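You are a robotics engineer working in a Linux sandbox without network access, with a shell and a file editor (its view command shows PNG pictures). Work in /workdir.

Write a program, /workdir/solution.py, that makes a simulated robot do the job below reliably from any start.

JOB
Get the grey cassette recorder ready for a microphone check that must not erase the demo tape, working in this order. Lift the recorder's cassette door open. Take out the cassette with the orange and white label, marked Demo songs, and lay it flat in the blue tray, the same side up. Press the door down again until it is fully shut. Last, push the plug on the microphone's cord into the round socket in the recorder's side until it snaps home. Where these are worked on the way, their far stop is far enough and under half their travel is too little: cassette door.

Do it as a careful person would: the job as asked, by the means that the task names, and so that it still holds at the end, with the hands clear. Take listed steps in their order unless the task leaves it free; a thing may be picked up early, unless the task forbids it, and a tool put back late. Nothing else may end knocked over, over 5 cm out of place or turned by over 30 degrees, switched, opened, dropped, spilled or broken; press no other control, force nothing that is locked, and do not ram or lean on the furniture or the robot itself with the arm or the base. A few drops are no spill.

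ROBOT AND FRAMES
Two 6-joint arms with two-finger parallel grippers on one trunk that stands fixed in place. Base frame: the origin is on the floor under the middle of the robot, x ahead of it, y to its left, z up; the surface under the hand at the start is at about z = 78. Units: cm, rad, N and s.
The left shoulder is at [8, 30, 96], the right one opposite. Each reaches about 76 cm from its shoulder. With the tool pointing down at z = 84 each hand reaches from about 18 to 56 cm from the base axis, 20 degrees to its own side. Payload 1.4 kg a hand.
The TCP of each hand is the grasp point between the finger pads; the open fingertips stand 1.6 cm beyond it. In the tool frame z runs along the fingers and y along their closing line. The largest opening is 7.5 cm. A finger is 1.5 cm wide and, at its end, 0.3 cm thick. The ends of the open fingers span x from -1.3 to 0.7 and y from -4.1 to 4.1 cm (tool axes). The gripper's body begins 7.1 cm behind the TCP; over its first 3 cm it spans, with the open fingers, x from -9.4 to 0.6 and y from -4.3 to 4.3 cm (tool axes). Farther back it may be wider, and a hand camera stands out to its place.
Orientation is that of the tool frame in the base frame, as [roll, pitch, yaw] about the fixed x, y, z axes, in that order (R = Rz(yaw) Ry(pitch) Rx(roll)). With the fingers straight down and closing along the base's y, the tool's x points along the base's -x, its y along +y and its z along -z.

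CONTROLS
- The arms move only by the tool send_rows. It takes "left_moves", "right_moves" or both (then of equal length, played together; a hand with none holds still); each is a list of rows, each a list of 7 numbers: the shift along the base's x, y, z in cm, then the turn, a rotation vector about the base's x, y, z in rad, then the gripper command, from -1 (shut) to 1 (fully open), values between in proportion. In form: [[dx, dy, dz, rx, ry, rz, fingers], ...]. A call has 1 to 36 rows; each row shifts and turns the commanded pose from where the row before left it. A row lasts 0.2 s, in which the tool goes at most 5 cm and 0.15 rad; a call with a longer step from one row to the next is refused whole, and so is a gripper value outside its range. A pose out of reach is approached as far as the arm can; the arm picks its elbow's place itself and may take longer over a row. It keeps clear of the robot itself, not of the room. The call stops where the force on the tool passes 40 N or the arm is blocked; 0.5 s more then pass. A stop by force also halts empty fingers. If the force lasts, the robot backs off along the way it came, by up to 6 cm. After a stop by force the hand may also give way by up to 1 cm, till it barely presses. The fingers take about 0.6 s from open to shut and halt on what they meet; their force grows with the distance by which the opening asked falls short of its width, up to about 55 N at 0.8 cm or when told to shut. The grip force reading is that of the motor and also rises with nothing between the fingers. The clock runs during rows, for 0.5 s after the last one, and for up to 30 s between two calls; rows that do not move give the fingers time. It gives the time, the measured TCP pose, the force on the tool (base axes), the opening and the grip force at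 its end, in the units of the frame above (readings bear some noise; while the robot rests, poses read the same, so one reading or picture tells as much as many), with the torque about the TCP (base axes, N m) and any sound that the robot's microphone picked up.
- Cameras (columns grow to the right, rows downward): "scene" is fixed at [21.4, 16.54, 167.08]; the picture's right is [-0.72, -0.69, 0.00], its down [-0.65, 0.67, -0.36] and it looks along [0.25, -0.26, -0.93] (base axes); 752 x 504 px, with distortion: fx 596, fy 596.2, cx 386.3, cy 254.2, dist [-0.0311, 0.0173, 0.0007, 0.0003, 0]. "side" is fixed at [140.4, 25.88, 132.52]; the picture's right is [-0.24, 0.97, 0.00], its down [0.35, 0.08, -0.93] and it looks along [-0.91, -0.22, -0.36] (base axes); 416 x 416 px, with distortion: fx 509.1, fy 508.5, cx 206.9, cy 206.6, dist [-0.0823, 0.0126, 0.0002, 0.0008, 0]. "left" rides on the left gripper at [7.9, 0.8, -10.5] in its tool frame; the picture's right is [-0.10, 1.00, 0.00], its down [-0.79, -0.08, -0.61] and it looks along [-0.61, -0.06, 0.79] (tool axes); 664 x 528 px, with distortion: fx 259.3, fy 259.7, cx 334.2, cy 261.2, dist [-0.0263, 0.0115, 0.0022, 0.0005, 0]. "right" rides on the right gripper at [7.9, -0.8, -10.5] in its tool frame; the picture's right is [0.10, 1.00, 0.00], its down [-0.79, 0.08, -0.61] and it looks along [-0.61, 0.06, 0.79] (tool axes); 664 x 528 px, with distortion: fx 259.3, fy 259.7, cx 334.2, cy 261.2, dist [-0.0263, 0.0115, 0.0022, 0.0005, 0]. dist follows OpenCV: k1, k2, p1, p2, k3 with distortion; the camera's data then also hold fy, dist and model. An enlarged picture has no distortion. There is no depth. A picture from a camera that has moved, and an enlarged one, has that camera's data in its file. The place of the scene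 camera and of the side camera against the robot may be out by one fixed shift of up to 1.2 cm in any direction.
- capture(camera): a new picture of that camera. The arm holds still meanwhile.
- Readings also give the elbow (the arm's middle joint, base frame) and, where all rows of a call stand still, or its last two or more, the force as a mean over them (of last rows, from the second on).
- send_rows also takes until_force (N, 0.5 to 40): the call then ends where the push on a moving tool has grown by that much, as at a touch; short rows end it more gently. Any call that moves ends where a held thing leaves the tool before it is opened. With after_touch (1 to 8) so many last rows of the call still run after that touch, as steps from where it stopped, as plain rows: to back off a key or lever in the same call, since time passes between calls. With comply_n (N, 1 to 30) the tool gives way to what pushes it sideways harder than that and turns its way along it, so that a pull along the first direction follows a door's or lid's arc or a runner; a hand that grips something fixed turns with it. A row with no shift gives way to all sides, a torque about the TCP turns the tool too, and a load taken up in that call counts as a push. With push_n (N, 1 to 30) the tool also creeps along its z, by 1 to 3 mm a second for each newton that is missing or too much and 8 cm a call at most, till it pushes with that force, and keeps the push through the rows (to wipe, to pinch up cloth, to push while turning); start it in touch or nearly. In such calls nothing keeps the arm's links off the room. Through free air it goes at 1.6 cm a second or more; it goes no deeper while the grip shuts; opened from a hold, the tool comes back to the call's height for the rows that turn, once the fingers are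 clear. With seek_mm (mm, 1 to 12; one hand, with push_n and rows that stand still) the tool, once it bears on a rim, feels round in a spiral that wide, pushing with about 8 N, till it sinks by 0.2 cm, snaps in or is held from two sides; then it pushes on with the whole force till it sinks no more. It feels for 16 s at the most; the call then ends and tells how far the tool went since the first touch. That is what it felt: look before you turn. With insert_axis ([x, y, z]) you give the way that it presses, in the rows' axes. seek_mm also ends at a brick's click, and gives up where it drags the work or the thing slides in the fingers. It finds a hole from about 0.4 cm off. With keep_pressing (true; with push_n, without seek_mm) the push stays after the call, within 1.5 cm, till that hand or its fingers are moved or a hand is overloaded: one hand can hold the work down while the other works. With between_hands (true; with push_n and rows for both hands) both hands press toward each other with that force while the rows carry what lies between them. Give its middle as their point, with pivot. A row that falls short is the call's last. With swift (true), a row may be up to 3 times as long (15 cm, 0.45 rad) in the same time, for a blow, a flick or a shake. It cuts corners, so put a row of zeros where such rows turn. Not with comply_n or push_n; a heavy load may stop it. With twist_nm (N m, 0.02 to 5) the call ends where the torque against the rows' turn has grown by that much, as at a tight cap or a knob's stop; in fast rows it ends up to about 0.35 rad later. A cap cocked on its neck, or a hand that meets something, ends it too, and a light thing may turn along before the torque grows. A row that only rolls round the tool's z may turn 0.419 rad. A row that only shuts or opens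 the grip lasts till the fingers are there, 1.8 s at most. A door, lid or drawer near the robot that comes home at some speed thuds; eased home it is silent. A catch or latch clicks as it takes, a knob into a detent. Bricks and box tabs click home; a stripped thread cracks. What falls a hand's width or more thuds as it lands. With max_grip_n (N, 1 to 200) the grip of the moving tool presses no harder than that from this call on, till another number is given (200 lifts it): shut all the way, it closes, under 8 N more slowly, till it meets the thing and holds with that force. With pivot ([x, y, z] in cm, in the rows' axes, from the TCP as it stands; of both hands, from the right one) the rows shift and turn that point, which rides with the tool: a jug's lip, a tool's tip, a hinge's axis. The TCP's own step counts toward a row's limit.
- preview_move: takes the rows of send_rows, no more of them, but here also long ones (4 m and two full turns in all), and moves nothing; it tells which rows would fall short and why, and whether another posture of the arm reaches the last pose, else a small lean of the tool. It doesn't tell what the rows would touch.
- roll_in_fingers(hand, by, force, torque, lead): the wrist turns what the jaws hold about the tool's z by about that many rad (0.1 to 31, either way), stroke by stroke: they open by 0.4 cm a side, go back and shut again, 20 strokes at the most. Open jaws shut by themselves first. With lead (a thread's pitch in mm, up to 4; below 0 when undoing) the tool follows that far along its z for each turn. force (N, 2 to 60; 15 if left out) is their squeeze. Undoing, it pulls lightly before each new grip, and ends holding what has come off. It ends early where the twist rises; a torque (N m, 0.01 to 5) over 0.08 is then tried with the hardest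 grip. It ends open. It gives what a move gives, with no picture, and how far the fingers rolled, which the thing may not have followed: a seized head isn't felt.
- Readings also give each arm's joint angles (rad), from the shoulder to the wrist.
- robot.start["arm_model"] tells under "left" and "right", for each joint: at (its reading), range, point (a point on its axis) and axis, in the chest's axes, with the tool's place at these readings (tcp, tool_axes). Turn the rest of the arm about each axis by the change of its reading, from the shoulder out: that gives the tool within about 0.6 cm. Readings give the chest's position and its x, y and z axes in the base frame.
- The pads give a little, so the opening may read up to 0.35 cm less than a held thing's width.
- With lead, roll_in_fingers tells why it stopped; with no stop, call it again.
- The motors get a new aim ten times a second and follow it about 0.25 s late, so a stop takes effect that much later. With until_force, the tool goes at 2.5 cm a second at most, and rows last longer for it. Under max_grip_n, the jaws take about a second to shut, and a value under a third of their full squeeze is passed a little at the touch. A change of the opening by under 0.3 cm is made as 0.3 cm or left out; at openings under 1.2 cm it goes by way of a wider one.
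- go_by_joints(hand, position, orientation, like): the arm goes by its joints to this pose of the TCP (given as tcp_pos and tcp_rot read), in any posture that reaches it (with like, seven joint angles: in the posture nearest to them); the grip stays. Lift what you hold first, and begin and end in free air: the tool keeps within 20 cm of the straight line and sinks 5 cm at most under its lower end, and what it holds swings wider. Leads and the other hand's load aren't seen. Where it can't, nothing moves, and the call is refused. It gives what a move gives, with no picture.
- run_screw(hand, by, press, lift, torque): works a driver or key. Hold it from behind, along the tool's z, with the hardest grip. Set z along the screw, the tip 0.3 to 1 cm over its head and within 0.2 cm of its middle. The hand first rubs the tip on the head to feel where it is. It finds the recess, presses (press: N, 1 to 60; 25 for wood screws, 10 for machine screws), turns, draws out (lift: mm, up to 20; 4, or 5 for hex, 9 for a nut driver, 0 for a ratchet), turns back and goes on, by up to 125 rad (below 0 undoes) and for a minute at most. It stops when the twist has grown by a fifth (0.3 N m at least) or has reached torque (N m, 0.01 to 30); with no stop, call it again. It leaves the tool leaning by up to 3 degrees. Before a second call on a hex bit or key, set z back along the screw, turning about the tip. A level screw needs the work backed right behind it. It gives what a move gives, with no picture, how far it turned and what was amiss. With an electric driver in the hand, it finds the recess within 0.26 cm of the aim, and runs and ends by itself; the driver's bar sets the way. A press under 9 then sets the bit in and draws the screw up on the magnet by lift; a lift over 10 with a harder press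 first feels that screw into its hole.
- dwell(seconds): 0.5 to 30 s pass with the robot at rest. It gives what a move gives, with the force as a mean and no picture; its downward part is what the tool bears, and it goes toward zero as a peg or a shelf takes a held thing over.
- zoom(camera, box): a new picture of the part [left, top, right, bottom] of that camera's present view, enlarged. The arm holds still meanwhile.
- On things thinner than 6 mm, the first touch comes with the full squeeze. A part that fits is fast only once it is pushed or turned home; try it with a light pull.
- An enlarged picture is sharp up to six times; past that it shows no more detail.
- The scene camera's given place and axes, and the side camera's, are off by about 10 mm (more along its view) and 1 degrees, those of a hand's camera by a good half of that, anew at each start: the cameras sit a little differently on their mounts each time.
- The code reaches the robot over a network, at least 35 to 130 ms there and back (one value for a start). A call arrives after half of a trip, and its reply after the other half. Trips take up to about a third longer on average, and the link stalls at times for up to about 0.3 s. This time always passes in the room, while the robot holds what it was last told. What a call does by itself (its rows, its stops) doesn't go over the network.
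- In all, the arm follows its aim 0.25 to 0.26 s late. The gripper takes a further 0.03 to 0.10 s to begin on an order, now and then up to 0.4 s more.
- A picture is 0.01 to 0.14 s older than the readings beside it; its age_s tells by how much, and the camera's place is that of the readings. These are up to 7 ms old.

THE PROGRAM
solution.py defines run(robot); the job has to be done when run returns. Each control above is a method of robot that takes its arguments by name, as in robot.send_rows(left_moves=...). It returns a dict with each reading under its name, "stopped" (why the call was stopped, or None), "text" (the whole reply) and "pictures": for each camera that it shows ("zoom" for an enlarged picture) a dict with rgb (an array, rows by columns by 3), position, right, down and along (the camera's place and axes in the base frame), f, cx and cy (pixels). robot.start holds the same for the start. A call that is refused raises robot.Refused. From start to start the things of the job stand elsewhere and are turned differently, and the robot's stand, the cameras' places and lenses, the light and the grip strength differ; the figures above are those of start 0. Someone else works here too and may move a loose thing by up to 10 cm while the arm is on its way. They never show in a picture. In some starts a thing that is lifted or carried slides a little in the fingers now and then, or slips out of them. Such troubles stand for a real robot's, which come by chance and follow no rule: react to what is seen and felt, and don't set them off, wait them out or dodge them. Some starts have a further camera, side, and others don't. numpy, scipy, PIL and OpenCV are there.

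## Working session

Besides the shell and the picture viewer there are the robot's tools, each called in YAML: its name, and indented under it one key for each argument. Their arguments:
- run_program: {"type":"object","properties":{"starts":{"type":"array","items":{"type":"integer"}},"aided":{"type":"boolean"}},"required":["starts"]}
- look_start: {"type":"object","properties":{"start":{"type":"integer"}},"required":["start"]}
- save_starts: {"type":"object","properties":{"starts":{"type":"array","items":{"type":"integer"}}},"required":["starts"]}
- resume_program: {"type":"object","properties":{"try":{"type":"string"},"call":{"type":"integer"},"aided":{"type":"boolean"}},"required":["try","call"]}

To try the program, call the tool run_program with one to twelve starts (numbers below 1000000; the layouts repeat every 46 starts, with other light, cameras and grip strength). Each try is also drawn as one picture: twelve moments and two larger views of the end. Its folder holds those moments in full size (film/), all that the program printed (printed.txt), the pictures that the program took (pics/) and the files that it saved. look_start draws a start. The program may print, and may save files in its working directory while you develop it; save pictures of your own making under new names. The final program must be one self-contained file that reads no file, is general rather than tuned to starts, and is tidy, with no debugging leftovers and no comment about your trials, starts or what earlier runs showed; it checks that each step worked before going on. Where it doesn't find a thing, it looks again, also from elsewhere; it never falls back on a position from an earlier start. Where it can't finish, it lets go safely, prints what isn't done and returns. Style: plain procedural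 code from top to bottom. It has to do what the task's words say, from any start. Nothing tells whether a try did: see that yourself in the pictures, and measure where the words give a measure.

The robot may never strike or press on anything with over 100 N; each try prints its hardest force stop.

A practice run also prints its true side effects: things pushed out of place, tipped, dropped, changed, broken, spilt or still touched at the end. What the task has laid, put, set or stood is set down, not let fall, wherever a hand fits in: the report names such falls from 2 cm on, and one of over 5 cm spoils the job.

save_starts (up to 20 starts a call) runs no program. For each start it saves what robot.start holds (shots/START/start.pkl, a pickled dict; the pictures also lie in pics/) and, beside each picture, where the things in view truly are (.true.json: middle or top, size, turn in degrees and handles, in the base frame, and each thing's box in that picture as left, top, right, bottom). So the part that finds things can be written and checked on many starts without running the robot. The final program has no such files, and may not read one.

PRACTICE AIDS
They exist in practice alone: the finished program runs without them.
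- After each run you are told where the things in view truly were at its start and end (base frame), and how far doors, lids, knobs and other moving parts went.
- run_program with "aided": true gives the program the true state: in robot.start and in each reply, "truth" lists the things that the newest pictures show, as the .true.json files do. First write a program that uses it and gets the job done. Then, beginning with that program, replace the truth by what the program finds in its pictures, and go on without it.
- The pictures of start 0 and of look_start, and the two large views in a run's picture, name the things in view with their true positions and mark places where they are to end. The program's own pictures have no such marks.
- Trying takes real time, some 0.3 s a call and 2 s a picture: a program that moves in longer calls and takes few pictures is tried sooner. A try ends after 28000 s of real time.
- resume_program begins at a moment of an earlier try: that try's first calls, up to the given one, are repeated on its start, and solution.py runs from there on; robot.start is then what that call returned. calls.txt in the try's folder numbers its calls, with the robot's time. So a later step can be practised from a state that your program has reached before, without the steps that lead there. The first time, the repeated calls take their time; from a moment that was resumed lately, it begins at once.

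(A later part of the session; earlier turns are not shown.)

View /workdir/v/d.png

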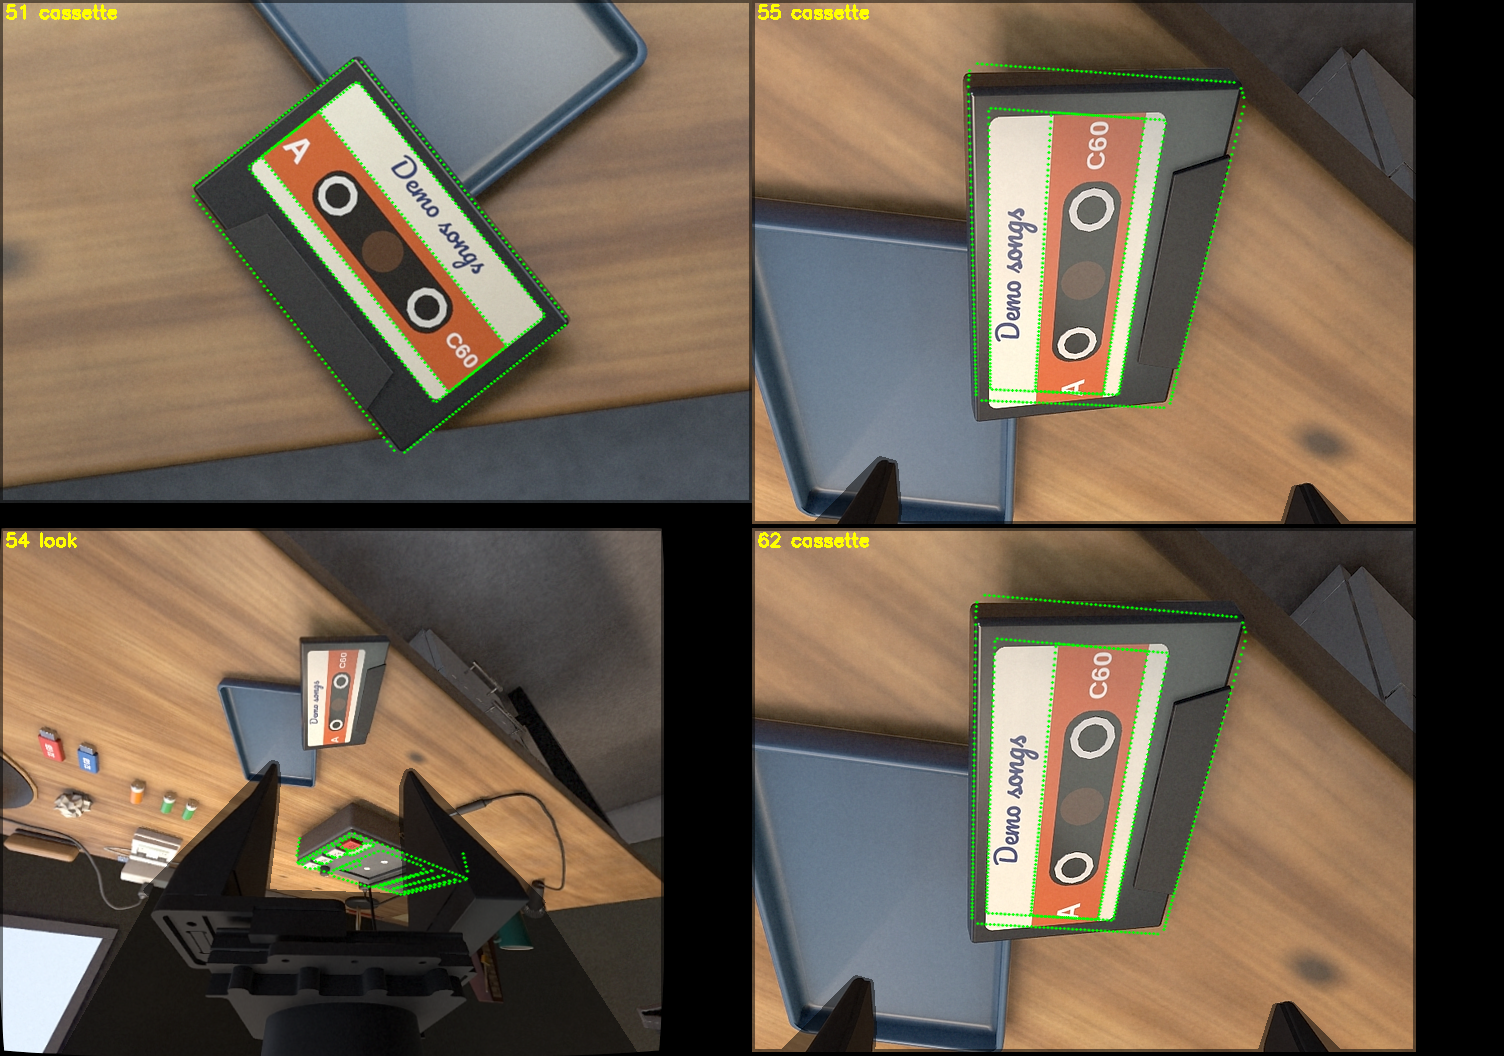

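```bash
cd /workdir && ls && wc -l p*.py && cat p0_head.py p1_vision.py
```

```text
ba.py
bf.py
build.sh
crop.py
dbg.py
dev.py
doorres.pkl
dump.py
e1.py
e2.py
e3.py
e4.py
e5.py
e6.py
e7.py
e_base.py
ed.py
er.py
final.sh
kin.py
lg.py
mkres.py
mkset.py
mont.py
ortho.py
p0_head.py
p1_vision.py
p2_motion.py
p3_look.py
p4_job.py
pics
rc.pkl
runs
set.pkl
shots
sm.py
solution.py
start0
summ.py
t1.py
t10.py
t10b.py
t11.py
t12.py
t13.py
t14.py
t15.py
t16.py
t17.py
t18.py
t19.py
t2.py
t20.py
t21.py
t22.py
t23.py
t24.py
t25.py
t26.py
t27.py
t28.py
t29.py
t3.py
t30.py
t31.py
t32.py
t33.py
t34.py
t4.py
t5.py
t6.py
t7.py
t8.py
t9.py
v
   78 p0_head.py
  407 p1_vision.py
  217 p2_motion.py
  177 p3_look.py
  496 p4_job.py
 1375 total
"""Ready the cassette recorder for a microphone check: open its door, lay the demo
cassette in the blue tray, shut the door and plug the microphone in.

A cassette that lies on the shut door is first set aside on the desk, since it would
fall off as the door rises. Things are found by fitting outline models to the pictures,
and the same fits tell where each hand truly is. Lengths are in cm, angles in rad.
"""
from itertools import product

import cv2
import numpy as np
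from numpy import radians
from numpy.linalg import inv, norm
from scipy.ndimage import gaussian_filter1d
from scipy.spatial.transform import Rotation

DESK = 78.0
SHOULDERS = {"left": np.array([6.0, 30.0, 96.0]), "right": np.array([6.0, -30.0, 96.0])}
WORK_AREA = np.array([50.0, 0.0, DESK])     # the middle of what the two arms reach
OPENING = 7.5
TIP = (0.65, 0.0, 1.45)     # midway between the fingertips' corners on the camera's side (tool frame)

# Tints: how a part's colour differs from what surrounds it, as weights on red, green and blue.
LIGHT, DARK = (0.33, 0.33, 0.33), (-0.33, -0.33, -0.33)
RED, NOT_WOOD, BLUISH = (1.0, -1.0, 0.0), (-0.8, 0.0, 0.4), (-0.25, 0.0, 0.65)

# Models are lists of rounded boxes: middle, half size of the core, rounding radius, tint.
# A box without a tint only hides what lies behind it.
# The recorder's frame lies on the desk under its middle, with the socket towards -x.
RECORDER = [((0, 0, 2.2), (6.98, 11.9, 1.9), 0.5, NOT_WOOD),
            ((0, 0, 0.25), (9, 14, 0.3), 0, None),
            ((0, 0, 4.7), (7.14, 12.12, 0.2), 0.1, None),
            ((0, 0, 5.0), (7.22, 12.2, 0), 0, BLUISH),
            ((-4.0, -8.25, 5.02), (2.5, 0.6, 0), 0, LIGHT),
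            ((-5.1, -10.54, 5.28), (1.1, 0.92, 0.27), 0.12, RED)]
RECORDER += [((x, -10.54, 5.28), (1.1, 0.92, 0.27), 0.12, LIGHT) for x in (-1.7, 1.7, 5.1)]
RECORDER += [((0, y, 5.0), (6.0, 0.14, 0), 0, DARK) for y in (5.1, 8.1, 11.1)]
DOOR = [((0, -1.75, 5.48), (5.87, 4.28, 0.34), 0.1, DARK),
        ((0, -6.64, 5.87), (1.98, 0.52, 0.13), 0, DARK)]
HINGE, KNOB, SOCKET = (0, 2.4, 5.6), (5.2, -8.0, 6.2), (-7.68, -3.0, 2.4)
CASSETTE = [((0, 0, 0), (4.86, 3.06, 0.33), 0.12, DARK),
            ((0, 0.655, 0.46), (4.4, 2.065, 0), 0, LIGHT),
            ((0, 0.185, 0.46), (4.4, 1.095, 0), 0, RED)]
TRAY = [((0, 0, 0.7), (6.3, 4.05, 0.5), 0.2, NOT_WOOD)]

# The plug is a row of rods along x, pin ahead: from, to, radius, tint, ends that show.
PLUG = [(-1.8, 1.8, 0.6, DARK, (-1, 1)), (1.8, 4.3, 0.27, NOT_WOOD, (1,)), (-2.6, -1.8, 0.33, DARK, ())]
BARREL = [(-1.8, 1.4, 0.6, DARK, (-1,)), (-1.8, 1.4, 0.6, LIGHT, ()), (-2.6, -1.8, 0.3, DARK, ())]
PIN = [(3.0, 4.3, 0.29, BLUISH, (1,))]

# One finger's outline as its camera sees it (tool frame, y from the pad), and points for each stretch.
FINGER = [(-3.15, 0.0, -2.02), (-1.65, -0.06, -0.09), (-0.41, -0.06, 1.31), (0.59, -0.04, 1.35),
          (0.72, 0.2, 1.25), (0.77, 0.65, -1.49), (0.85, 1.52, -3.81)]
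FINGER_POINTS = (8, 8, 8, 4, 14, 10)

# The hand's outermost points (tool frame), each with the room that it needs.
HAND_POINTS = [((8.7, 0, -12.7), 2.2)]
HAND_POINTS += [((x, y, z), room) for x, z, room in ((-9.4, -7.1, 1.0), (0.6, -7.1, 1.0), (-3.2, -2.0, 0.4))
                for y in (-4.3, 4.3)]

# The share of a thing's outline that a picture must show for the thing to count as seen.
SURE = {"recorder": 0.45, "cassette": 0.5, "tray": 0.45, "plug": 0.5}

# The opening of the fingers when they hold a thing.
GRIPPED = {"cassette": 6.3, "plug": 1.05}

UP, DOWN = np.array([0, 0, 1.0]), np.array([0, 0, -1.0])
LEANS = (0.0, -0.08, 0.08, -0.16, 0.16)     # sideways leans that gain reach when the cassette is set down

now = {}        # the latest readings
arms = {}       # for each hand: the corrections to its readings and its camera, its grip, whether it is out
things = {}     # each thing's last seen pose, the door's angle and the scene camera's correction
sounds = []     # what the robot has heard


class Unfinished(Exception):
    """The job can't be carried on."""

# ---------------------------------------------------------------- poses

def frame(position=(0, 0, 0), rotvec=(0, 0, 0)):
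    """A 4x4 pose from a position and a rotation vector."""
    pose = np.eye(4)
    pose[:3, :3] = Rotation.from_rotvec(rotvec).as_matrix()
    pose[:3, 3] = position
    return pose


def apply(pose, points):
    return np.asarray(points, float) @ pose[:3, :3].T + pose[:3, 3]


def yaw_of(pose):
    return np.arctan2(pose[1, 0], pose[0, 0])


def wrap(angle, period=2 * np.pi):
    return (angle + period / 2) % period - period / 2


def varied(pose, pivot, twists):
    """The pose moved by each twist (shift, then turn), given in the frame pivot."""
    moves = np.tile(np.eye(4), (len(twists), 1, 1))
    moves[:, :3, :3] = Rotation.from_rotvec(twists[:, 3:]).as_matrix()
    moves[:, :3, 3] = twists[:, :3]
    return pivot @ moves @ inv(pivot) @ pose


# ---------------------------------------------------------------- fitting models to pictures

def make_view(picture):
    """An undistorted picture with its camera's pose."""
    f, centre = picture["f"], np.array([picture["cx"], picture["cy"]])
    image = np.ascontiguousarray(picture["rgb"])
    if picture.get("dist") is not None:
        lens = np.array([[f, 0, centre[0]], [0, picture.get("fy", f), centre[1]], [0, 0, 1]])
        square = lens.copy()
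        square[1, 1] = f
        image = cv2.undistort(image, lens, np.array(picture["dist"], float), None, square)
    pose = np.eye(4)
    axes = np.column_stack([picture["right"], picture["down"], picture["along"]])
    pose[:3, :3] = Rotation.from_matrix(axes).as_matrix()
    pose[:3, 3] = picture["position"]
    free = np.zeros(image.shape[:2], np.uint8)
    free[3:-3, 3:-3] = 1
    return {"image": image.astype(np.float32), "f": f, "centre": centre, "pose": pose, "free": free}


def project(view, points):
    local = (points - view["pose"][:3, 3]) @ view["pose"][:3, :3]
    return view["centre"] + view["f"] * local[..., :2] / np.maximum(local[..., 2:], 0.5)


def on_level(view, pixels, z):
    """Where the rays through these pixels meet the height z."""
    rays = np.c_[(pixels - view["centre"]) / view["f"], np.ones(len(pixels))] @ view["pose"][:3, :3].T
    eye = view["pose"][:3, 3]
    return eye + rays * (z - eye[2]) / np.minimum(rays[:, 2:], -1e-6)


def sample(image, pixels):
    pixels = np.asarray(pixels, np.float32)
    return cv2.remap(image, pixels[..., 0], pixels[..., 1], cv2.INTER_LINEAR)


def outline(view, parts, pose, spacing=5.0):
    """Points on the visible outlines of a model's parts, in the model's frame:
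    their places, directions along the outline and the tints expected inside."""
    eye = apply(inv(pose), view["pose"][:3, 3])
    points, tangents, tints, owners = [], [], [], []
    for index, (middle, half, radius, tint) in enumerate(parts):
        if tint is None:
            continue
        middle, half = np.array(middle, float), np.array(half, float)
        for axis in range(3):
            a, b = (axis + 1) % 3, (axis + 2) % 3
            for sign_a, sign_b in ((1, 1), (1, -1), (-1, 1), (-1, -1)):
                sees_a = sign_a * (eye[a] - middle[a]) > half[a]
                sees_b = sign_b * (eye[b] - middle[b]) > half[b]
                if sees_a == sees_b or half[axis] == 0:
                    continue
                side = np.zeros(3)
                side[[a, b]] = sign_a, sign_b
                along, centre = np.eye(3)[axis], middle + side * half
                outward = np.cross(along, centre - eye)
                length = 2 * half[axis] * view["f"] * norm(outward) / norm(centre - eye) ** 2
                count = int(min(length / spacing + 0.5, 60))
                if outward @ side < 0:
                    along, outward = -along, -outward
                steps = ((np.arange(count) + 0.5) / max(count, 1) * 2 - 1) * half[axis]
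                points.append(centre + radius * outward / norm(outward) + steps[:, None] * along)
                tangents += [along] * count
                tints += [tint] * count
                owners += [index] * count
    if not owners:
        return np.zeros((0, 3)), np.zeros((0, 3)), np.zeros((0, 3))
    points, owners = np.vstack(points), np.array(owners)
    middles = np.array([part[0] for part in parts], float)
    halves = np.array([np.add(part[1], 0.8 * part[2]) for part in parts])
    rays = (eye - points)[:, None] + 1e-9
    first = (middles - halves - points[:, None]) / rays
    second = (middles + halves - points[:, None]) / rays
    enter = np.maximum(np.minimum(first, second).max(2), 0)
    leave = np.minimum(np.maximum(first, second).min(2), 1)
    hidden = (leave - enter) * norm(rays, axis=2) > 0.25
    hidden[np.arange(len(points)), owners] = False
    shown = ~hidden.any(1)
    return points[shown], np.array(tangents)[shown], np.array(tints, float)[shown]


def rod_outline(view, rods, pose):
    """The outline of rods that lie along the model's x axis, in the form that outline gives."""
    eye = apply(inv(pose), view["pose"][:3, 3])
    axis = np.array([1.0, 0, 0])
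    toward = np.array([0, eye[1], eye[2]]) / norm(eye[1:])
    aside = np.cross(axis, toward)
    points, outwards, tangents, tints = [], [], [], []
    for start, end, radius, tint, ends in rods:
        for side in (aside, -aside):
            for x in np.arange(start + 0.15, end - 0.1, 0.15):
                points.append(x * axis + radius * side)
                outwards.append(side)
                tangents.append(axis)
        for sign in ends:
            x = end if sign > 0 else start
            rim = -toward if sign * (eye[0] - x) > 0 else toward
            for angle in (-0.9, -0.7, 0.7, 0.9) if radius > 0.5 else (-0.6, -0.3, 0, 0.3, 0.6):
                points.append(x * axis + radius * (np.cos(angle) * rim + np.sin(angle) * aside))
                outwards.append(sign * axis)
                tangents.append(np.cos(angle) * aside - np.sin(angle) * rim)
        tints += [tint] * (len(points) - len(tints))
    points, tangents = np.array(points), np.array(tangents)
    flip = np.sign((np.cross(tangents, points - eye) * outwards).sum(1))
    return points, tangents * flip[:, None], np.array(tints)


def plug_outline(view, pose):
    return rod_outline(view, PLUG, pose)


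def pin_outline(view, pose):
    return rod_outline(view, PIN, pose)


def socket_outline(*_):
    """The dark hole and the bright six-sided nut around it, in the recorder's frame."""
    angles = radians(np.arange(5, 360, 10))
    flats = angles - wrap(angles, np.pi / 3)
    radii = np.r_[np.full(36, 0.3), 0.52 / np.cos(angles - flats)]
    angles, facing = np.r_[angles, angles], np.r_[angles, flats]
    points = SOCKET + radii[:, None] * np.c_[np.zeros(72), np.cos(angles), np.sin(angles)]
    return points, np.c_[np.zeros(72), -np.sin(facing), np.cos(facing)], np.repeat([DARK, LIGHT], 36, axis=0)


def finger_outline(width):
    """The outline of both fingers at this opening, in the tool frame."""
    points, tangents = [], []
    for side in (1, -1):
        line = (np.array(FINGER) + [0, width / 2, 0]) * [1, side, 1]
        for a, b, count in zip(line[:-1], line[1:], FINGER_POINTS):
            points += list(a + (b - a) * (np.arange(count)[:, None] + 0.5) / count)
            tangents += [side * (b - a) / norm(b - a)] * count
    return np.array(points), np.array(tangents), np.tile(DARK, (len(points), 1))


def edge_pixels(view, edges, poses):
    """Pixels and outward unit normals of outline points under one pose or many."""
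    points, tangents, _ = edges
    turn = np.swapaxes(poses[..., :3, :3], -1, -2)
    world = points @ turn + poses[..., None, :3, 3]
    pixels = project(view, world)
    along = project(view, world + 0.01 * tangents @ turn) - pixels
    along /= norm(along, axis=-1, keepdims=True) + 1e-12
    return pixels, np.stack([along[..., 1], -along[..., 0]], -1)


def rate_poses(view, edges, poses, blur):
    """How well the picture's edges, blurred, agree with the outline under each pose."""
    key = ("slopes", blur)
    if key not in view:
        soft = cv2.GaussianBlur(view["image"], (0, 0), blur)
        scale = blur * view["free"][..., None] / (soft.mean(2, keepdims=True) + 15)
        view[key] = [np.gradient(soft, axis=axis).astype(np.float32) * scale.astype(np.float32) for axis in (1, 0)]
    tints = edges[2]
    pixels, normals = edge_pixels(view, edges, poses)
    across = [(sample(slope, pixels) * tints).sum(-1) for slope in view[key]]
    inward = -(across[0] * normals[..., 0] + across[1] * normals[..., 1])
    sideways = np.abs(across[0] * normals[..., 1] - across[1] * normals[..., 0])
    return np.tanh((inward - sideways).clip(0) / 0.12).mean(-1)


def match_edges(view, edges, pose, reach):
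    """For each outline point, the offset to the best edge along its normal, and that edge's strength."""
    tints = edges[2]
    pixels, normals = edge_pixels(view, edges, pose)
    if "linear" not in view:
        view["linear"] = cv2.GaussianBlur(view["image"] ** 2, (0, 0), 0.7)
    offsets = np.arange(-reach - 2, reach + 2.1, 0.5)
    line = pixels[:, None] + offsets[:, None] * normals[:, None]
    along = normals[:, None, ::-1] * [1.5, -1.5]
    light = sum(sample(view["linear"], line + k * along) for k in (-1, 0, 1)) / 3
    profile = (light * tints[:, None]).sum(-1)
    slope = profile[:, :-4] - profile[:, 4:]
    level = np.sqrt(light[:, :-4].mean(-1) + light[:, 4:].mean(-1))
    inner = (slope / (level + 20) ** 2)[:, 1:-1]
    offsets = offsets[2:-2]
    peaks = (slope[:, 1:-1] >= slope[:, :-2]) & (slope[:, 1:-1] > slope[:, 2:]) & (np.abs(offsets[1:-1]) <= reach)
    merit = peaks * np.tanh(inner / 0.3) * np.exp(-0.5 * (offsets[1:-1] / reach) ** 2)
    best, row = merit.argmax(1) + 1, np.arange(len(pixels))
    before, peak, after = slope[row, best - 1], slope[row, best], slope[row, best + 1]
    offset = offsets[best] + 0.25 * (after - before) / np.maximum(2 * peak - before - after, 1e-6)
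    free = sample(view["free"], pixels[None])[0] > 0
    strength = np.where(merit.max(1) > 0.03, np.tanh(inner[row, best - 1] / 0.1), 0) * free
    return np.where(strength > 0, offset, 0), strength, free


def outline_slopes(view, edges, pose, pivot, twist):
    """How far each outline point moves across the outline per unit of each twist."""
    steps = np.vstack([np.zeros(6), 1e-4 * np.eye(6)])
    pixels, normals = edge_pixels(view, edges, varied(pose, pivot, twist + steps))
    return ((pixels[1:] - pixels[0]) * normals[0]).sum(-1).T / 1e-4


def refine(view, shape, pose, pivot, slack, twist, reaches=(6, 4, 3, 2, 2, 2)):
    """Pull the outline onto the picture's edges. Returns the twist, the summed
    support of the outline's points and their number in view."""
    slack = np.asarray(slack, float)
    support, count = 0.0, 0
    for reach in reaches:
        here = varied(pose, pivot, twist[None])[0]
        edges = shape(view, here)
        if len(edges[0]) < 6:
            return twist, 0.0, 0
        offset, strength, free = match_edges(view, edges, here, reach)
        jacobian = outline_slopes(view, edges, pose, pivot, twist) * slack
        current = twist / np.where(slack > 0, slack, np.inf)
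        change = np.zeros(6)
        for _ in range(4):
            rest = offset - jacobian @ change
            weight = strength / (1 + (rest / (0.35 * reach)) ** 2) / 4
            change = np.linalg.solve((jacobian.T * weight) @ jacobian + np.eye(6),
                                     (jacobian.T * weight) @ offset - current)
        twist = twist + change * slack
        support, count = (strength * np.exp(-0.5 * rest ** 2)).sum(), free.sum()
    return twist, support, count


def distinct(points, spacing, count):
    """The indices of the first points that keep this spacing from one another."""
    left, chosen = np.ones(len(points), bool), []
    while left.any() and len(chosen) < count:
        chosen.append(left.argmax())
        left &= norm(points - points[chosen[-1]], axis=1) > spacing
    return chosen


def fit(view, model, pose, pivot, slack, search=3000):
    """The pose of a model near a guess. slack is the guess's spread in the six twists
    about pivot. Returns the pose and the share of its outline that was found."""
    slack = np.asarray(slack, float)
    shape = model if callable(model) else lambda view, at: outline(view, model, at)
    starts = [np.zeros(6)]
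    edges = shape(view, pose)
    random = np.random.default_rng(0)
    near = np.abs(edge_pixels(view, edges, pose)[0] - np.array(view["free"].shape[::-1]) / 2).max(1) < 400
    some = random.permutation(np.flatnonzero(near))[:200]
    if search and len(some) > 6:
        edges = [column[some] for column in edges]
        slopes = outline_slopes(view, edges, pose, pivot, np.zeros(6)) * slack
        stiffness = slopes.T @ slopes / len(slopes)
        measure = np.linalg.cholesky(stiffness + 1e-6 * np.eye(6))
        twists = 1.2 * random.normal(size=(4 * search, 6))
        coarse = [blur for blur in (12, 8, 6, 4) if blur < max(np.sqrt(np.trace(stiffness)) / 5, 5)]
        for blur, count in [(blur, 40) for blur in coarse] + [(3, 30), (3, 20), (2, 15), (2, 10), (1.5, 8)]:
            rating = np.concatenate([rate_poses(view, edges, varied(pose, pivot, batch * slack), blur)
                                     for batch in np.array_split(twists, len(twists) // 400 + 1)])
            twists = twists[np.argsort(0.001 * (twists ** 2).sum(1) - rating)]
            best = twists[distinct(twists @ measure, 0.9 * blur, count)]
            spread = inv(stiffness / (0.55 * blur) ** 2 + 2 * np.eye(6))
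            noise = random.multivariate_normal(np.zeros(6), spread, search) * random.uniform(0.3, 1.2, (search, 1))
            twists = np.vstack([best, best[np.arange(search) % len(best)] + noise])
        starts += list(best * slack)
    results = [refine(view, shape, pose, pivot, slack, start) for start in starts]
    twist, support, count = max(results, key=lambda r: r[1] / (r[2] + 30) - 0.002 * norm(r[0] / (slack + 1e-9)) ** 2)
    return varied(pose, pivot, twist[None])[0], support / (count + 10)


def blobs(view, mask, z, smallest, largest):
    """Middles, at height z, of the mask's patches whose area (cm2) is in range, largest first."""
    _, _, stats, middles = cv2.connectedComponentsWithStats(mask.astype(np.uint8))
    spots = on_level(view, middles[1:], z)
    areas = stats[1:, cv2.CC_STAT_AREA] * (norm(spots - view["pose"][:3, 3], axis=1) / view["f"]) ** 2
    return [spots[i] for i in np.argsort(-areas) if smallest < areas[i] < largest]


def best_fit(view, model, spots, anchor, spread):
    """The best level pose of a model, turned any way, whose anchor point lies near one of the spots."""
    best = None, 0.0
    for spot in spots:
        pose, _ = fit(view, model, frame(spot - anchor), frame(spot), (spread, spread, 0, 0, 0, 3.0), search=2000)
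        found = fit(view, model, pose, pose, (0.5, 0.5, 0.5, 0.01, 0.01, 0.05), search=200)
        best = max(best, found, key=lambda result: result[1])
        if best[1] > 0.62:
            break
    return best


def colours(view):
    """Red, green and blue, each relative to the picture's brightness around it."""
    soft = cv2.GaussianBlur(view["image"], (0, 0), 1.0) + 8
    return np.moveaxis(soft / soft.mean(2, keepdims=True), 2, 0)


def find_recorder(view):
    red, green, blue = colours(view)
    keys = blobs(view, (red - green > 0.4) & (green - blue < 0.35 * (red - green)), DESK + 5.6, 0.8, 12)
    return best_fit(view, RECORDER + DOOR, keys[:8], np.array([-5.1, -10.54, 5.6]), 0.4)


def door_pose(angle):
    """The pose of the door's model when it stands open by angle."""
    return things["recorder"] @ frame(HINGE, (-angle, 0, 0)) @ frame(-np.array(HINGE))


def door_is_shut():
    return things["door"] < radians(2.5)


def find_door_angle(views):
    """The door's angle on which all views agree best."""
    angles = radians(np.arange(0, 103))
    support = np.zeros((len(views), len(angles)))
    for (row, view), (column, angle) in product(enumerate(views), enumerate(angles)):
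        edges = outline(view, DOOR, door_pose(angle))
        offset, strength, free = match_edges(view, edges, door_pose(angle), 4)
        support[row, column] = (strength * np.exp(-0.5 * (offset / 2) ** 2)).sum() / (free.sum() + 30)
    support = (gaussian_filter1d(support, 1.2) + 0.05).prod(0)
    note("angle", None, None, support.max(), int(support.argmax()))
    return angles[support.argmax()]


def surface_height(spots):
    """The height of what a thing would rest on at these spots."""
    x, y, _ = apply(inv(things["recorder"]), spots).T
    on_door = door_is_shut() & (abs(x) < 6) & (-7.2 < y) & (y < 2.6)
    return DESK + 5.0 * ((abs(x) < 7.5) & (abs(y) < 12.5)) + on_door


def find_cassette(view):
    """The label has an orange band with a dark window in it, and a white strip beside it."""
    red, green, _ = colours(view)
    layers = np.dstack([red - green, np.log(cv2.GaussianBlur(view["image"].mean(2), (0, 0), 1.0) + 10)])
    spots = WORK_AREA + np.mgrid[-28:35:0.4, -38:38:0.4, 0:1].reshape(3, -1).T
    spots[:, 2] = surface_height(spots) + 0.45
    band = [(x, y, 0.45) for x in (-3.2, 3.2) for y in (-0.5, 0.85)]
    marks = np.array(band + [(x, 2.1, 0.45) for x in (-3.5, -2, 2, 3.5)] + [(-0.9, 0.2, 0.45), (0.9, 0.2, 0.45)])
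    turns, ratings = [frame(rotvec=(0, 0, yaw)) for yaw in radians(np.arange(0, 360, 8))], []
    for turn in turns:
        redness, light = sample(layers, project(view, spots[:, None] + apply(turn, marks))).T
        orange = np.sort(redness[:4], 0)[:2].mean(0) - np.maximum(redness[4:8].max(0), redness[8:].mean(0))
        ratings.append(np.minimum(2 * orange, light[4:8].min(0) - light[8:].max(0)))
    order = np.argsort(-np.max(ratings, 0))[:400]
    guesses = [frame(spots[i]) @ turns[np.argmax(ratings, 0)[i]] for i in order[distinct(spots[order], 2.0, 4)]]
    fits = [fit(view, CASSETTE, pose, pose, (0.5, 0.4, 0.4, 0.02, 0.02, 0.1), search=400) for pose in guesses]
    return max(fits, key=lambda result: result[1])


def find_tray(view):
    red, _, blue = colours(view)
    size = max(3, int(view["f"] / 60) | 1)
    spots = []
    for blueness in (0.15, 0.0):
        mask = cv2.morphologyEx((blue - red > blueness).astype(np.uint8), cv2.MORPH_OPEN, np.ones((size, size)))
        spots += blobs(view, mask, DESK + 1, 20, 160)[:4]
    return best_fit(view, TRAY, spots, np.array([0, 0, 1.0]), 1.5)


def find_plug(view):
    """The plug is a dark barrel with wood on both sides and a bright grey pin at one end."""
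    grey = view["image"].mean(2)
    red, _, blue = colours(view)
    scale = view["f"] / max(1.1 * (view["pose"][2, 3] - DESK), 20)
    disc = lambda size: cv2.getStructuringElement(cv2.MORPH_ELLIPSE, (int(size * scale) | 1,) * 2)
    dark = np.log((cv2.morphologyEx(grey, cv2.MORPH_CLOSE, disc(2.5)) + 10) / (cv2.dilate(grey, disc(0.5)) + 10))
    dark = cv2.GaussianBlur(dark.clip(0), (0, 0), 0.8 * scale)
    peaks = (dark == cv2.dilate(dark, disc(1.0))) & (dark > 0.1) & (view["free"] > 0)
    spots = on_level(view, np.argwhere(peaks)[:, ::-1], DESK + 0.6)
    turns = np.array([frame(rotvec=(0, 0, yaw)) @ frame((x, y, 0)) for yaw in np.arange(0, 6.28, 0.06)
                      for x in (-0.4, 0.1, 0.6) for y in (-0.2, 0, 0.2)])
    lines = [((-1.3, 0), (1.3, 0)), ((2.4, 0), (3.7, 0)), ((-1.5, 1.3), (3.5, 1.1)), ((-1.5, -1.3), (3.5, -1.1))]
    points = np.c_[np.vstack([np.linspace(*line, 8) for line in lines]), np.zeros(32)]
    points = points @ np.swapaxes(turns[:, :3, :3], 1, 2) + turns[:, None, :3, 3]
    layers, guesses = np.dstack([np.log(grey + 10), red - blue]), []
    for spot in spots[norm(spots - WORK_AREA, axis=1) < 40]:
        values = sample(layers, project(view, spot + points)).reshape(-1, 4, 8, 2).mean(2)
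        light, warmth = values[..., 0], values[..., 1]
        rating = np.minimum(light[:, 1:].min(1) - light[:, 0], 2 * (warmth[:, 2:].min(1) - warmth[:, :2].max(1)))
        guesses.append((rating.max(), frame(spot) @ turns[rating.argmax()]))
    guesses = sorted((guess for guess in guesses if guess[0] > 0.1), key=lambda guess: -guess[0])[:3]
    fits = [fit(view, plug_outline, pose, pose, (0.4, 0.2, 0, 0, 0, 0.08), search=200) for _, pose in guesses]
    return max(fits, key=lambda result: result[1], default=(None, 0.0))


MODELS = {"cassette": CASSETTE, "tray": TRAY, "plug": plug_outline}
FINDERS = {"cassette": find_cassette, "tray": find_tray, "plug": find_plug}
```

```bash
cd /workdir && cat p2_motion.py p3_look.py
```

```text
# ---------------------------------------------------------------- the arms

def tool_pose(spot, heading, tilt, roll=0.0, point=TIP):
    """The tool's pose with its point on the spot, its fingers leaning by tilt towards heading."""
    pose = frame(spot, Rotation.from_euler("ZYZ", [heading, np.pi - tilt, roll]).as_rotvec())
    return pose @ frame(-np.asarray(point, float))


def raised(pose, height):
    return frame((0, 0, height)) @ pose


def inward(hand, pose):
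    """The level direction from a pose to the hand's shoulder."""
    way = (SHOULDERS[hand] - pose[:3, 3]) * [1, 1, 0]
    return way / norm(way)


def above(hand, pose, height):
    """The pose raised, and drawn back and leaned as far as it takes to stay in reach."""
    back, least = inward(hand, pose), np.interp(norm(gap(frame(SHOULDERS[hand]), pose)[:2]), (40, 55), (0, 0.35))
    options = []
    for ease in np.linspace(0, 1, 6):
        lean = frame(pose[:3, 3], 0.03 * ease * height * np.cross(UP, back)) @ frame(-pose[:3, 3])
        options.append(frame(height * (UP + (least + 0.45 * ease) * back)) @ lean @ pose)
    return max(options, key=lambda option: min(reach_margin(hand, option), 2.0))


def leeway(hand, pose):
    """How far the arm is from full stretch (cm) and its joints from their limits (tenths of a rad) at a true pose."""
    axes = arms[hand]["turn"].T @ pose[:3, :3]
    wrist = pose[:3, 3] - arms[hand]["shift"] + axes @ (-4.4, 0, -16.63) - SHOULDERS[hand]
    axes = frame(rotvec=(0, 0, -np.arctan2(wrist[1], wrist[0])))[:3, :3] @ axes
    pitch, side, roll = Rotation.from_matrix(axes[:, [2, 1, 0]] * [1, 1, -1]).as_euler("YZX")
    out, up = norm(wrist[:2]) - 2 - 7.4 * np.cos(pitch), wrist[2] + 7.4 * np.sin(pitch)
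    upper, fore = 26.4, 25.2
    bend = np.arccos(np.clip((out ** 2 + up ** 2 - upper ** 2 - fore ** 2) / (2 * upper * fore), -1, 1))
    lean = np.arctan2(out, up) - np.arctan2(fore * np.sin(bend), upper + fore * np.cos(bend))
    nod = pitch - lean - bend + 1.33
    joints = 1.53 - abs(nod), 1.53 - abs(side), 2.05 - abs(roll), 2.8 - bend, lean - 0.04
    return upper + fore - np.hypot(out, up), 10 * min(joints)


def reach_margin(hand, pose):
    return min(leeway(hand, pose))


def margin(hand, pose):
    """The arm's reach margin at a true pose and just above it; none if the hand would touch anything."""
    boxes = [((0, 0, 0), (99, 99, 1.4)), ((0, 0, 3), (7.5, 12.5, 3))]
    boxes += [((0, 3, 10), (6, 2, 5.5))] * (not door_is_shut())
    points, rooms = zip(*HAND_POINTS)
    points = apply(inv(things["recorder"]) @ pose, points)
    if any((norm((np.abs(points - middle) - half).clip(0), axis=1) < rooms).any() for middle, half in boxes):
        return -np.inf
    return min(reach_margin(hand, pose), reach_margin(hand, raised(pose, 2.5)))


def read_pose(hand):
    return frame(now[hand + "_tcp_pos"], Rotation.from_euler("xyz", now[hand + "_tcp_rot"]).as_rotvec())


def corrected(hand, pose):
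    """A pose of the arm's own reckoning, corrected by what the hand's camera last saw."""
    true = frame(pose[:3, 3] + arms[hand]["shift"])
    true[:3, :3] = arms[hand]["turn"] @ pose[:3, :3]
    return true


def hand_pose(hand):
    return corrected(hand, read_pose(hand))


def correct_hand(hand, view, change):
    """Take in that a hand and its view truly lie displaced by change."""
    true, read = change @ hand_pose(hand), read_pose(hand)
    arms[hand].update(shift=true[:3, 3] - read[:3, 3], turn=true[:3, :3] @ read[:3, :3].T)
    view["pose"] = change @ view["pose"]


def gap(start, end):
    """The shift and the turn that lead from one pose to another."""
    return np.r_[end[:3, 3] - start[:3, 3], Rotation.from_matrix(end[:3, :3] @ start[:3, :3].T).as_rotvec()]


def lead(hand):
    """By how much the command is ahead of the tool, for the joints' friction or what the tool presses on."""
    return gap(read_pose(hand), arms[hand]["command"])


def play(robot, hand, steps, **options):
    """Send steps to the arm, each held back as far as it would take the command to the arm's full stretch."""
    arm, rows = arms[hand], []
    for step in steps:
        command = frame(arm["command"][:3, 3] + step[:3], step[3:]) @ frame(-arm["command"][:3, 3]) @ arm["command"]
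        command[:3, 3] += max(0.45 - leeway(hand, corrected(hand, command))[0], 0) * inward(hand, command)
        rows.append([*map(float, gap(arm["command"], command)), arm["grip"]])
        arm["command"] = command
    for first in range(0, len(rows), 36):
        reply = robot.send_rows(**{hand + "_moves": rows[first:first + 36]}, **options)
        now.clear()
        now.update(reply)
        heard(reply)
        sounds.append(str(now.get("heard")))
        if now["stopped"]:
            for other in arms:      # a stop sets both commands back to where the tools are
                arms[other]["command"] = read_pose(other)
            break


def shift(robot, hand, way, pace=3.0):
    """One straight move by a shift and a turn, at pace cm a row."""
    way = np.r_[way, np.zeros(6 - len(way))]
    count = int(max(norm(way[:3]) / pace, norm(way[3:]) / 0.12)) + 1
    play(robot, hand, [way / count] * count)


def move(robot, hand, target, within=0.8, pace=3.0):
    """Go straight to a pose and make up for the joints' lag. Tells whether the tool got there."""
    far = norm(gap(hand_pose(hand), target)[:3]) > 8
    shift(robot, hand, gap(corrected(hand, arms[hand]["command"]) if far else hand_pose(hand), target), pace)
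    aim = hand_pose(hand)[:3, 3]
    for _ in range(8):
        rest = gap(hand_pose(hand), target)
        if now["stopped"] or norm(rest[:3]) < within and norm(rest[3:]) < 0.02 + within / 20:
            return not now["stopped"]
        unanswered = aim - hand_pose(hand)[:3, 3]
        if norm(unanswered) > 2.3:
            shift(robot, hand, -unanswered)
            break
        step = rest * min(1, 0.8 / norm(rest[:3])) * [1, 1, 1, 0.5, 0.5, 0.5]
        aim += step[:3]
        shift(robot, hand, step, pace)
    note("MISS", None, None, None, hand, gap(hand_pose(hand), target))
    return False


def snapped():
    return any("snap" in sound for sound in sounds)


def creep(robot, hand, target, way, push, force=30.0, aside=None):
    """Creep along a direction up to a pose, steering onto the line through it, or else pressing aside by so
    much a step while the tool keeps to that line. Ends early at a snap, at that force, or where the tool
    stalls while the command runs on by push. Returns the distance that is left."""
    rest = gap(hand_pose(hand), target)
    left = rest[:3] @ way
    unanswered = -1.2       # the joints' friction swallows this much at first
    trace = []
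    while left > 0.04 and unanswered < push:
        advance, before = min(0.3, left + 0.05), left
        steer = (0.6 * (rest[:3] - left * way)).clip(-0.4, 0.4) if aside is None else aside
        play(robot, hand, [np.r_[advance * way + steer, 0.4 * rest[3:].clip(-0.05, 0.05)]])
        rest = gap(hand_pose(hand), target)
        left = rest[:3] @ way
        unanswered = min(unanswered + 0.2, 0) if before - left > 0.4 * advance else unanswered + advance - before + left
        trace.append((advance, before - left, -way @ now[hand + "_contact_force"]))
        strayed = aside is not None and norm(rest[:3] - left * way) > 0.6
        if now["stopped"] or "snap" in sounds[-1] or strayed or -way @ now[hand + "_contact_force"] > force:
            break
    note("creep", None, None, None, rest, lead(hand), Trace(trace))
    return left


def ease_off(robot, hand):
    """Take back most of the command's lead, so that the tool stays in place but no longer presses."""
    ahead = lead(hand)
    if norm(ahead[:3]) > 1.2:
        shift(robot, hand, -ahead * (1 - 0.8 / norm(ahead[:3])), pace=1.0)


def glide(robot, hand, target, way, push=2.0):
    """Creep up to a pose or a light touch. Returns the distance that is left."""
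    left = creep(robot, hand, target, way, push)
    if left > 0.04:
        ease_off(robot, hand)
    return left


def travel(robot, hand, target, height=13.0, within=0.8):
    """Go to a pose with the fingertips at least height above the desk on the way."""
    here = hand_pose(hand)
    stops = [above(hand, pose, DESK + height - apply(pose, TIP)[2]) for pose in (here, target)
             if apply(pose, TIP)[2] < DESK + height - 1 and norm(gap(here, target)[:2]) > 4]
    for stop in stops:
        move(robot, hand, stop, 1.5)
        if now["stopped"]:
            return False
    return move(robot, hand, target, within)


def go_home(robot, hands=tuple(SHOULDERS)):
    for hand in hands:
        if arms[hand]["out"]:
            home = tool_pose((36, 1.15 * SHOULDERS[hand][1], DESK + 13), 0, 0)
            travel(robot, hand, home, within=2.0)
            arms[hand]["out"] = False


def reach_out(robot, hand, target, width):
    """Bring a hand, opened to width, to a pose; the other hand makes way."""
    go_home(robot, [other for other in arms if other != hand])
    arms[hand].update(out=True, grip=2 * width / OPENING - 1)
    travel(robot, hand, target)


def set_grip(robot, hand, width, force=200):
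    arms[hand]["grip"] = float(np.clip(2 * width / OPENING - 1, -1, 1))
    play(robot, hand, np.zeros((5, 6)), max_grip_n=force)


def rise(robot, hand, height):
    start = hand_pose(hand)
    shift(robot, hand, 2.5 * UP, pace=0.5)
    move(robot, hand, above(hand, start, height), 0.7, pace=1.5)


# ---------------------------------------------------------------- looking

def hide(view, corners):
    """Mark what lies behind the hull of these points as not free."""
    view.setdefault("hidden", []).append(apply(inv(view["pose"]), corners))
    hull = cv2.convexHull(project(view, corners).astype(np.int32))
    cv2.fillConvexPoly(view["free"], hull, 0)
    cv2.polylines(view["free"], [hull], True, 0, 5)


def hide_hand(view):
    """Hide what the camera's own gripper and its load cover."""
    hand = view["camera"]
    finger = np.array(FINGER + [(0.9, 2.6, -6.5), (-6.0, 0, -6.5), (0.9, 0, -6.5)]) + [0, now[hand + "_width"] / 2, 0]
    body = [(x, y, -6.5) for x in (1.0, -9.4) for y in (-6, 6)] + [(1.0, -6, -14), (1.0, 6, -14)]
    for corners in (finger, finger * [1, -1, 1], body):
        hide(view, apply(hand_pose(hand), corners))


def take_view(robot, camera):
    view = make_view(robot.capture(camera=camera)["pictures"][camera])
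    view["camera"] = camera
    if camera in arms:
        view["pose"] = hand_pose(camera) @ arms[camera]["mount"] @ inv(read_pose(camera)) @ view["pose"]
        hide_hand(view)
    else:
        view["pose"] = things["scene camera"] @ view["pose"]
    return view


def enlarged(robot, view, spot, radius):
    """A sharper view of what lies within radius of the spot."""
    size = np.array(view["free"].shape[::-1])
    half = size / 2 * np.clip(2 * radius * view["f"] / norm(spot - view["pose"][:3, 3]) / size[1], 1 / 6, 0.95)
    middle = np.clip(project(view, spot), half + 1, size - half - 1)
    box = [int(value) for value in np.r_[middle - half, middle + half]]
    close = make_view(robot.zoom(camera=view["camera"], box=box)["pictures"]["zoom"])
    close.update(camera=view["camera"], pose=view["pose"])
    for corners in view.get("hidden", []):
        hide(close, apply(view["pose"], corners))
    return close


def calibrate_camera(robot, hand):
    """Find how the hand's camera sits against its open fingers."""
    for nudge in ((0, 0, 0), (4, 0, 3), (0, -np.sign(SHOULDERS[hand][1]) * 6, 0), (-6, 0, 0)):
        shift(robot, hand, nudge)
        tool = hand_pose(hand)
        view = enlarged(robot, take_view(robot, hand), apply(tool, (0, 0, -1)), 5.0)
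        view["free"][3:-3, 3:-3] = 1
        fingers = finger_outline(now[hand + "_width"])
        seen, support = fit(view, lambda *_: fingers, tool, view["pose"], (0.35, 0.35, 0.65, 0.008, 0.008, 0.008))
        note("fingers", view, seen, support)
        if support > 0.65:
            arms[hand]["mount"] = inv(seen) @ tool @ arms[hand]["mount"]
            return
    raise Unfinished(f"the {hand} camera doesn't make out its fingers")


def levelled(pose, z):
    return frame((pose[0, 3], pose[1, 3], z), (0, 0, yaw_of(pose)))


def recorder_model():
    return RECORDER + DOOR * int(door_is_shut())


def look_out(robot, hand, offset):
    """A view from high above, towards a place at this offset from the recorder."""
    middle = things["recorder"][:3, 3] if "recorder" in things else WORK_AREA
    way = middle[:2] + offset - SHOULDERS[hand][:2]
    spot = SHOULDERS[hand][:2] + way / norm(way) * np.clip(norm(way) - 10, 28, 50)
    reach_out(robot, hand, tool_pose((*spot, DESK + 17), np.arctan2(way[1], way[0]), radians(30)), OPENING)
    return look(robot, hand) if "recorder" in things else take_view(robot, hand)


def lookouts(robot):
    """Views of the desk: from above with the arms aside, then from the hands at several places."""
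    go_home(robot)
    yield take_view(robot, "scene")
    for hand, offset in (("left", (0, -2)), ("right", (-12, -12)), ("right", (0, -26)), ("right", (0, -2)),
                         ("left", (-16, 0)), ("left", (-12, -12))):
        yield look_out(robot, hand, offset)


def survey_recorder(robot):
    """Find the recorder. Seen from above, it also tells the scene camera's true height and tilt."""
    things.pop("recorder", None)
    for view in lookouts(robot):
        pose, support = find_recorder(view)
        if support > 0.25:
            view = enlarged(robot, view, apply(pose, (0, 0, 5)), 16)
            pose, support = fit(view, recorder_model(), pose, pose, (0.6, 0.6, 0.7, 0.012, 0.012, 0.06))
            note("recorder", view, pose, support)
        if support > 0.4:
            things["recorder"] = levelled(pose, DESK)
            if view["camera"] == "scene":
                things["scene camera"] = things["recorder"] @ inv(pose) @ things["scene camera"]
            return
    raise Unfinished("the recorder is nowhere to be seen")


def look(robot, hand, doubt=1.0):
    """A view from the hand's camera, which also tells from the recorder where the hand truly is."""
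    view = take_view(robot, hand)
    slack = np.repeat([doubt if arms[hand]["placed"] else 1.7, 0.04 * doubt], 3)
    seen, support = fit(view, recorder_model(), things["recorder"], frame(hand_pose(hand)[:3, 3]), slack)
    note("look", view, seen, support, gap(hand_pose(hand), things["recorder"] @ inv(seen) @ hand_pose(hand)))
    view["placed"] = support > SURE["recorder"]
    if view["placed"]:
        correct_hand(hand, view, things["recorder"] @ inv(seen))
        arms[hand]["placed"] = True
    return view


def recognise(robot, view, name):
    """Look for a thing in a view, first where it was last seen. Tells whether it is found, and else forgets it."""
    pose, support = things.pop(name, None), 0.0
    loose = 0.0 if name == "plug" else 0.4 if view.get("placed") else 1.0
    slack = np.array([1.0, 1.0, loose, 0.04 * loose, 0.04 * loose, 0.07])
    if pose is not None:
        pose, support = fit(view, MODELS[name], pose, pose, slack, search=1000)
    if support < SURE[name] + 0.1:
        pose, support = max((pose, support), FINDERS[name](view), key=lambda result: result[1])
    if support > 0.25:
        view = enlarged(robot, view, pose[:3, 3], 7.5)
        pose, support = fit(view, MODELS[name], pose, pose, slack * [0.3, 0.3, 1, 1, 1, 0.5], search=400)
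    note(name, view, pose, support)
    if support > SURE[name]:
        things[name] = pose
    return name in things


def seek(robot, name):
    """Tells whether a thing's place is known, after looking for it from one place after another if need be."""
    return name in things or any(recognise(robot, view, name) for view in lookouts(robot))


def locate(robot, name):
    if not seek(robot, name):
        raise Unfinished(f"the {name} is nowhere to be seen")


def sight(robot, hand, name):
    """From well above a thing, see where it lies now. Tells whether that is about where it was thought to be."""
    expected = things[name]
    if not recognise(robot, look(robot, hand), name):
        return False
    change = gap(expected, things[name])
    return norm(change[:3]) < 2.0 and norm(change[3:]) < 0.2


def home_in(robot, hand, name, view=None):
    """From close by, correct the hand's place against a thing. Tells whether the thing is still there."""
    view = view or take_view(robot, hand)
    slack = (0.35, 0.35, 0, 0, 0, 0.02) if name == "plug" else (0.35, 0.35, 0.3, 0.012, 0.012, 0.02)
    seen, support = fit(view, MODELS[name], things[name], things[name], slack, search=1000)
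    note(name + " near", view, seen, support, gap(seen, things[name]))
    if support < SURE[name] - (0.15 if name == "plug" else 0.05):
        return False
    correct_hand(hand, view, things[name] @ inv(seen))
    return True


def free_spots(view):
    """Places on the bare desk that take the cassette and the fingers, each with its room to spare."""
    grid = np.stack(np.meshgrid(np.arange(25, 75, 0.25), np.arange(-35, 35, 0.25), DESK, indexing="ij"), -1)[:, :, 0]
    image = sample(view["image"], project(view, grid)) + 8
    grey = image.mean(2)
    warmth = cv2.GaussianBlur((image[..., 0] - image[..., 2]) / grey, (0, 0), 1)
    wood = warmth > 0.45 * np.median(warmth[warmth > 0.25])
    wood &= grey > 0.45 * cv2.morphologyEx(grey, cv2.MORPH_CLOSE, np.ones((9, 9)))
    fits = cv2.erode(wood.astype(np.uint8), np.ones((41, 33)), borderValue=0)
    room = cv2.distanceTransform(fits, cv2.DIST_L2, 3)[::2, ::2] / 4
    return grid[::2, ::2][room > 0], room[room > 0]
```

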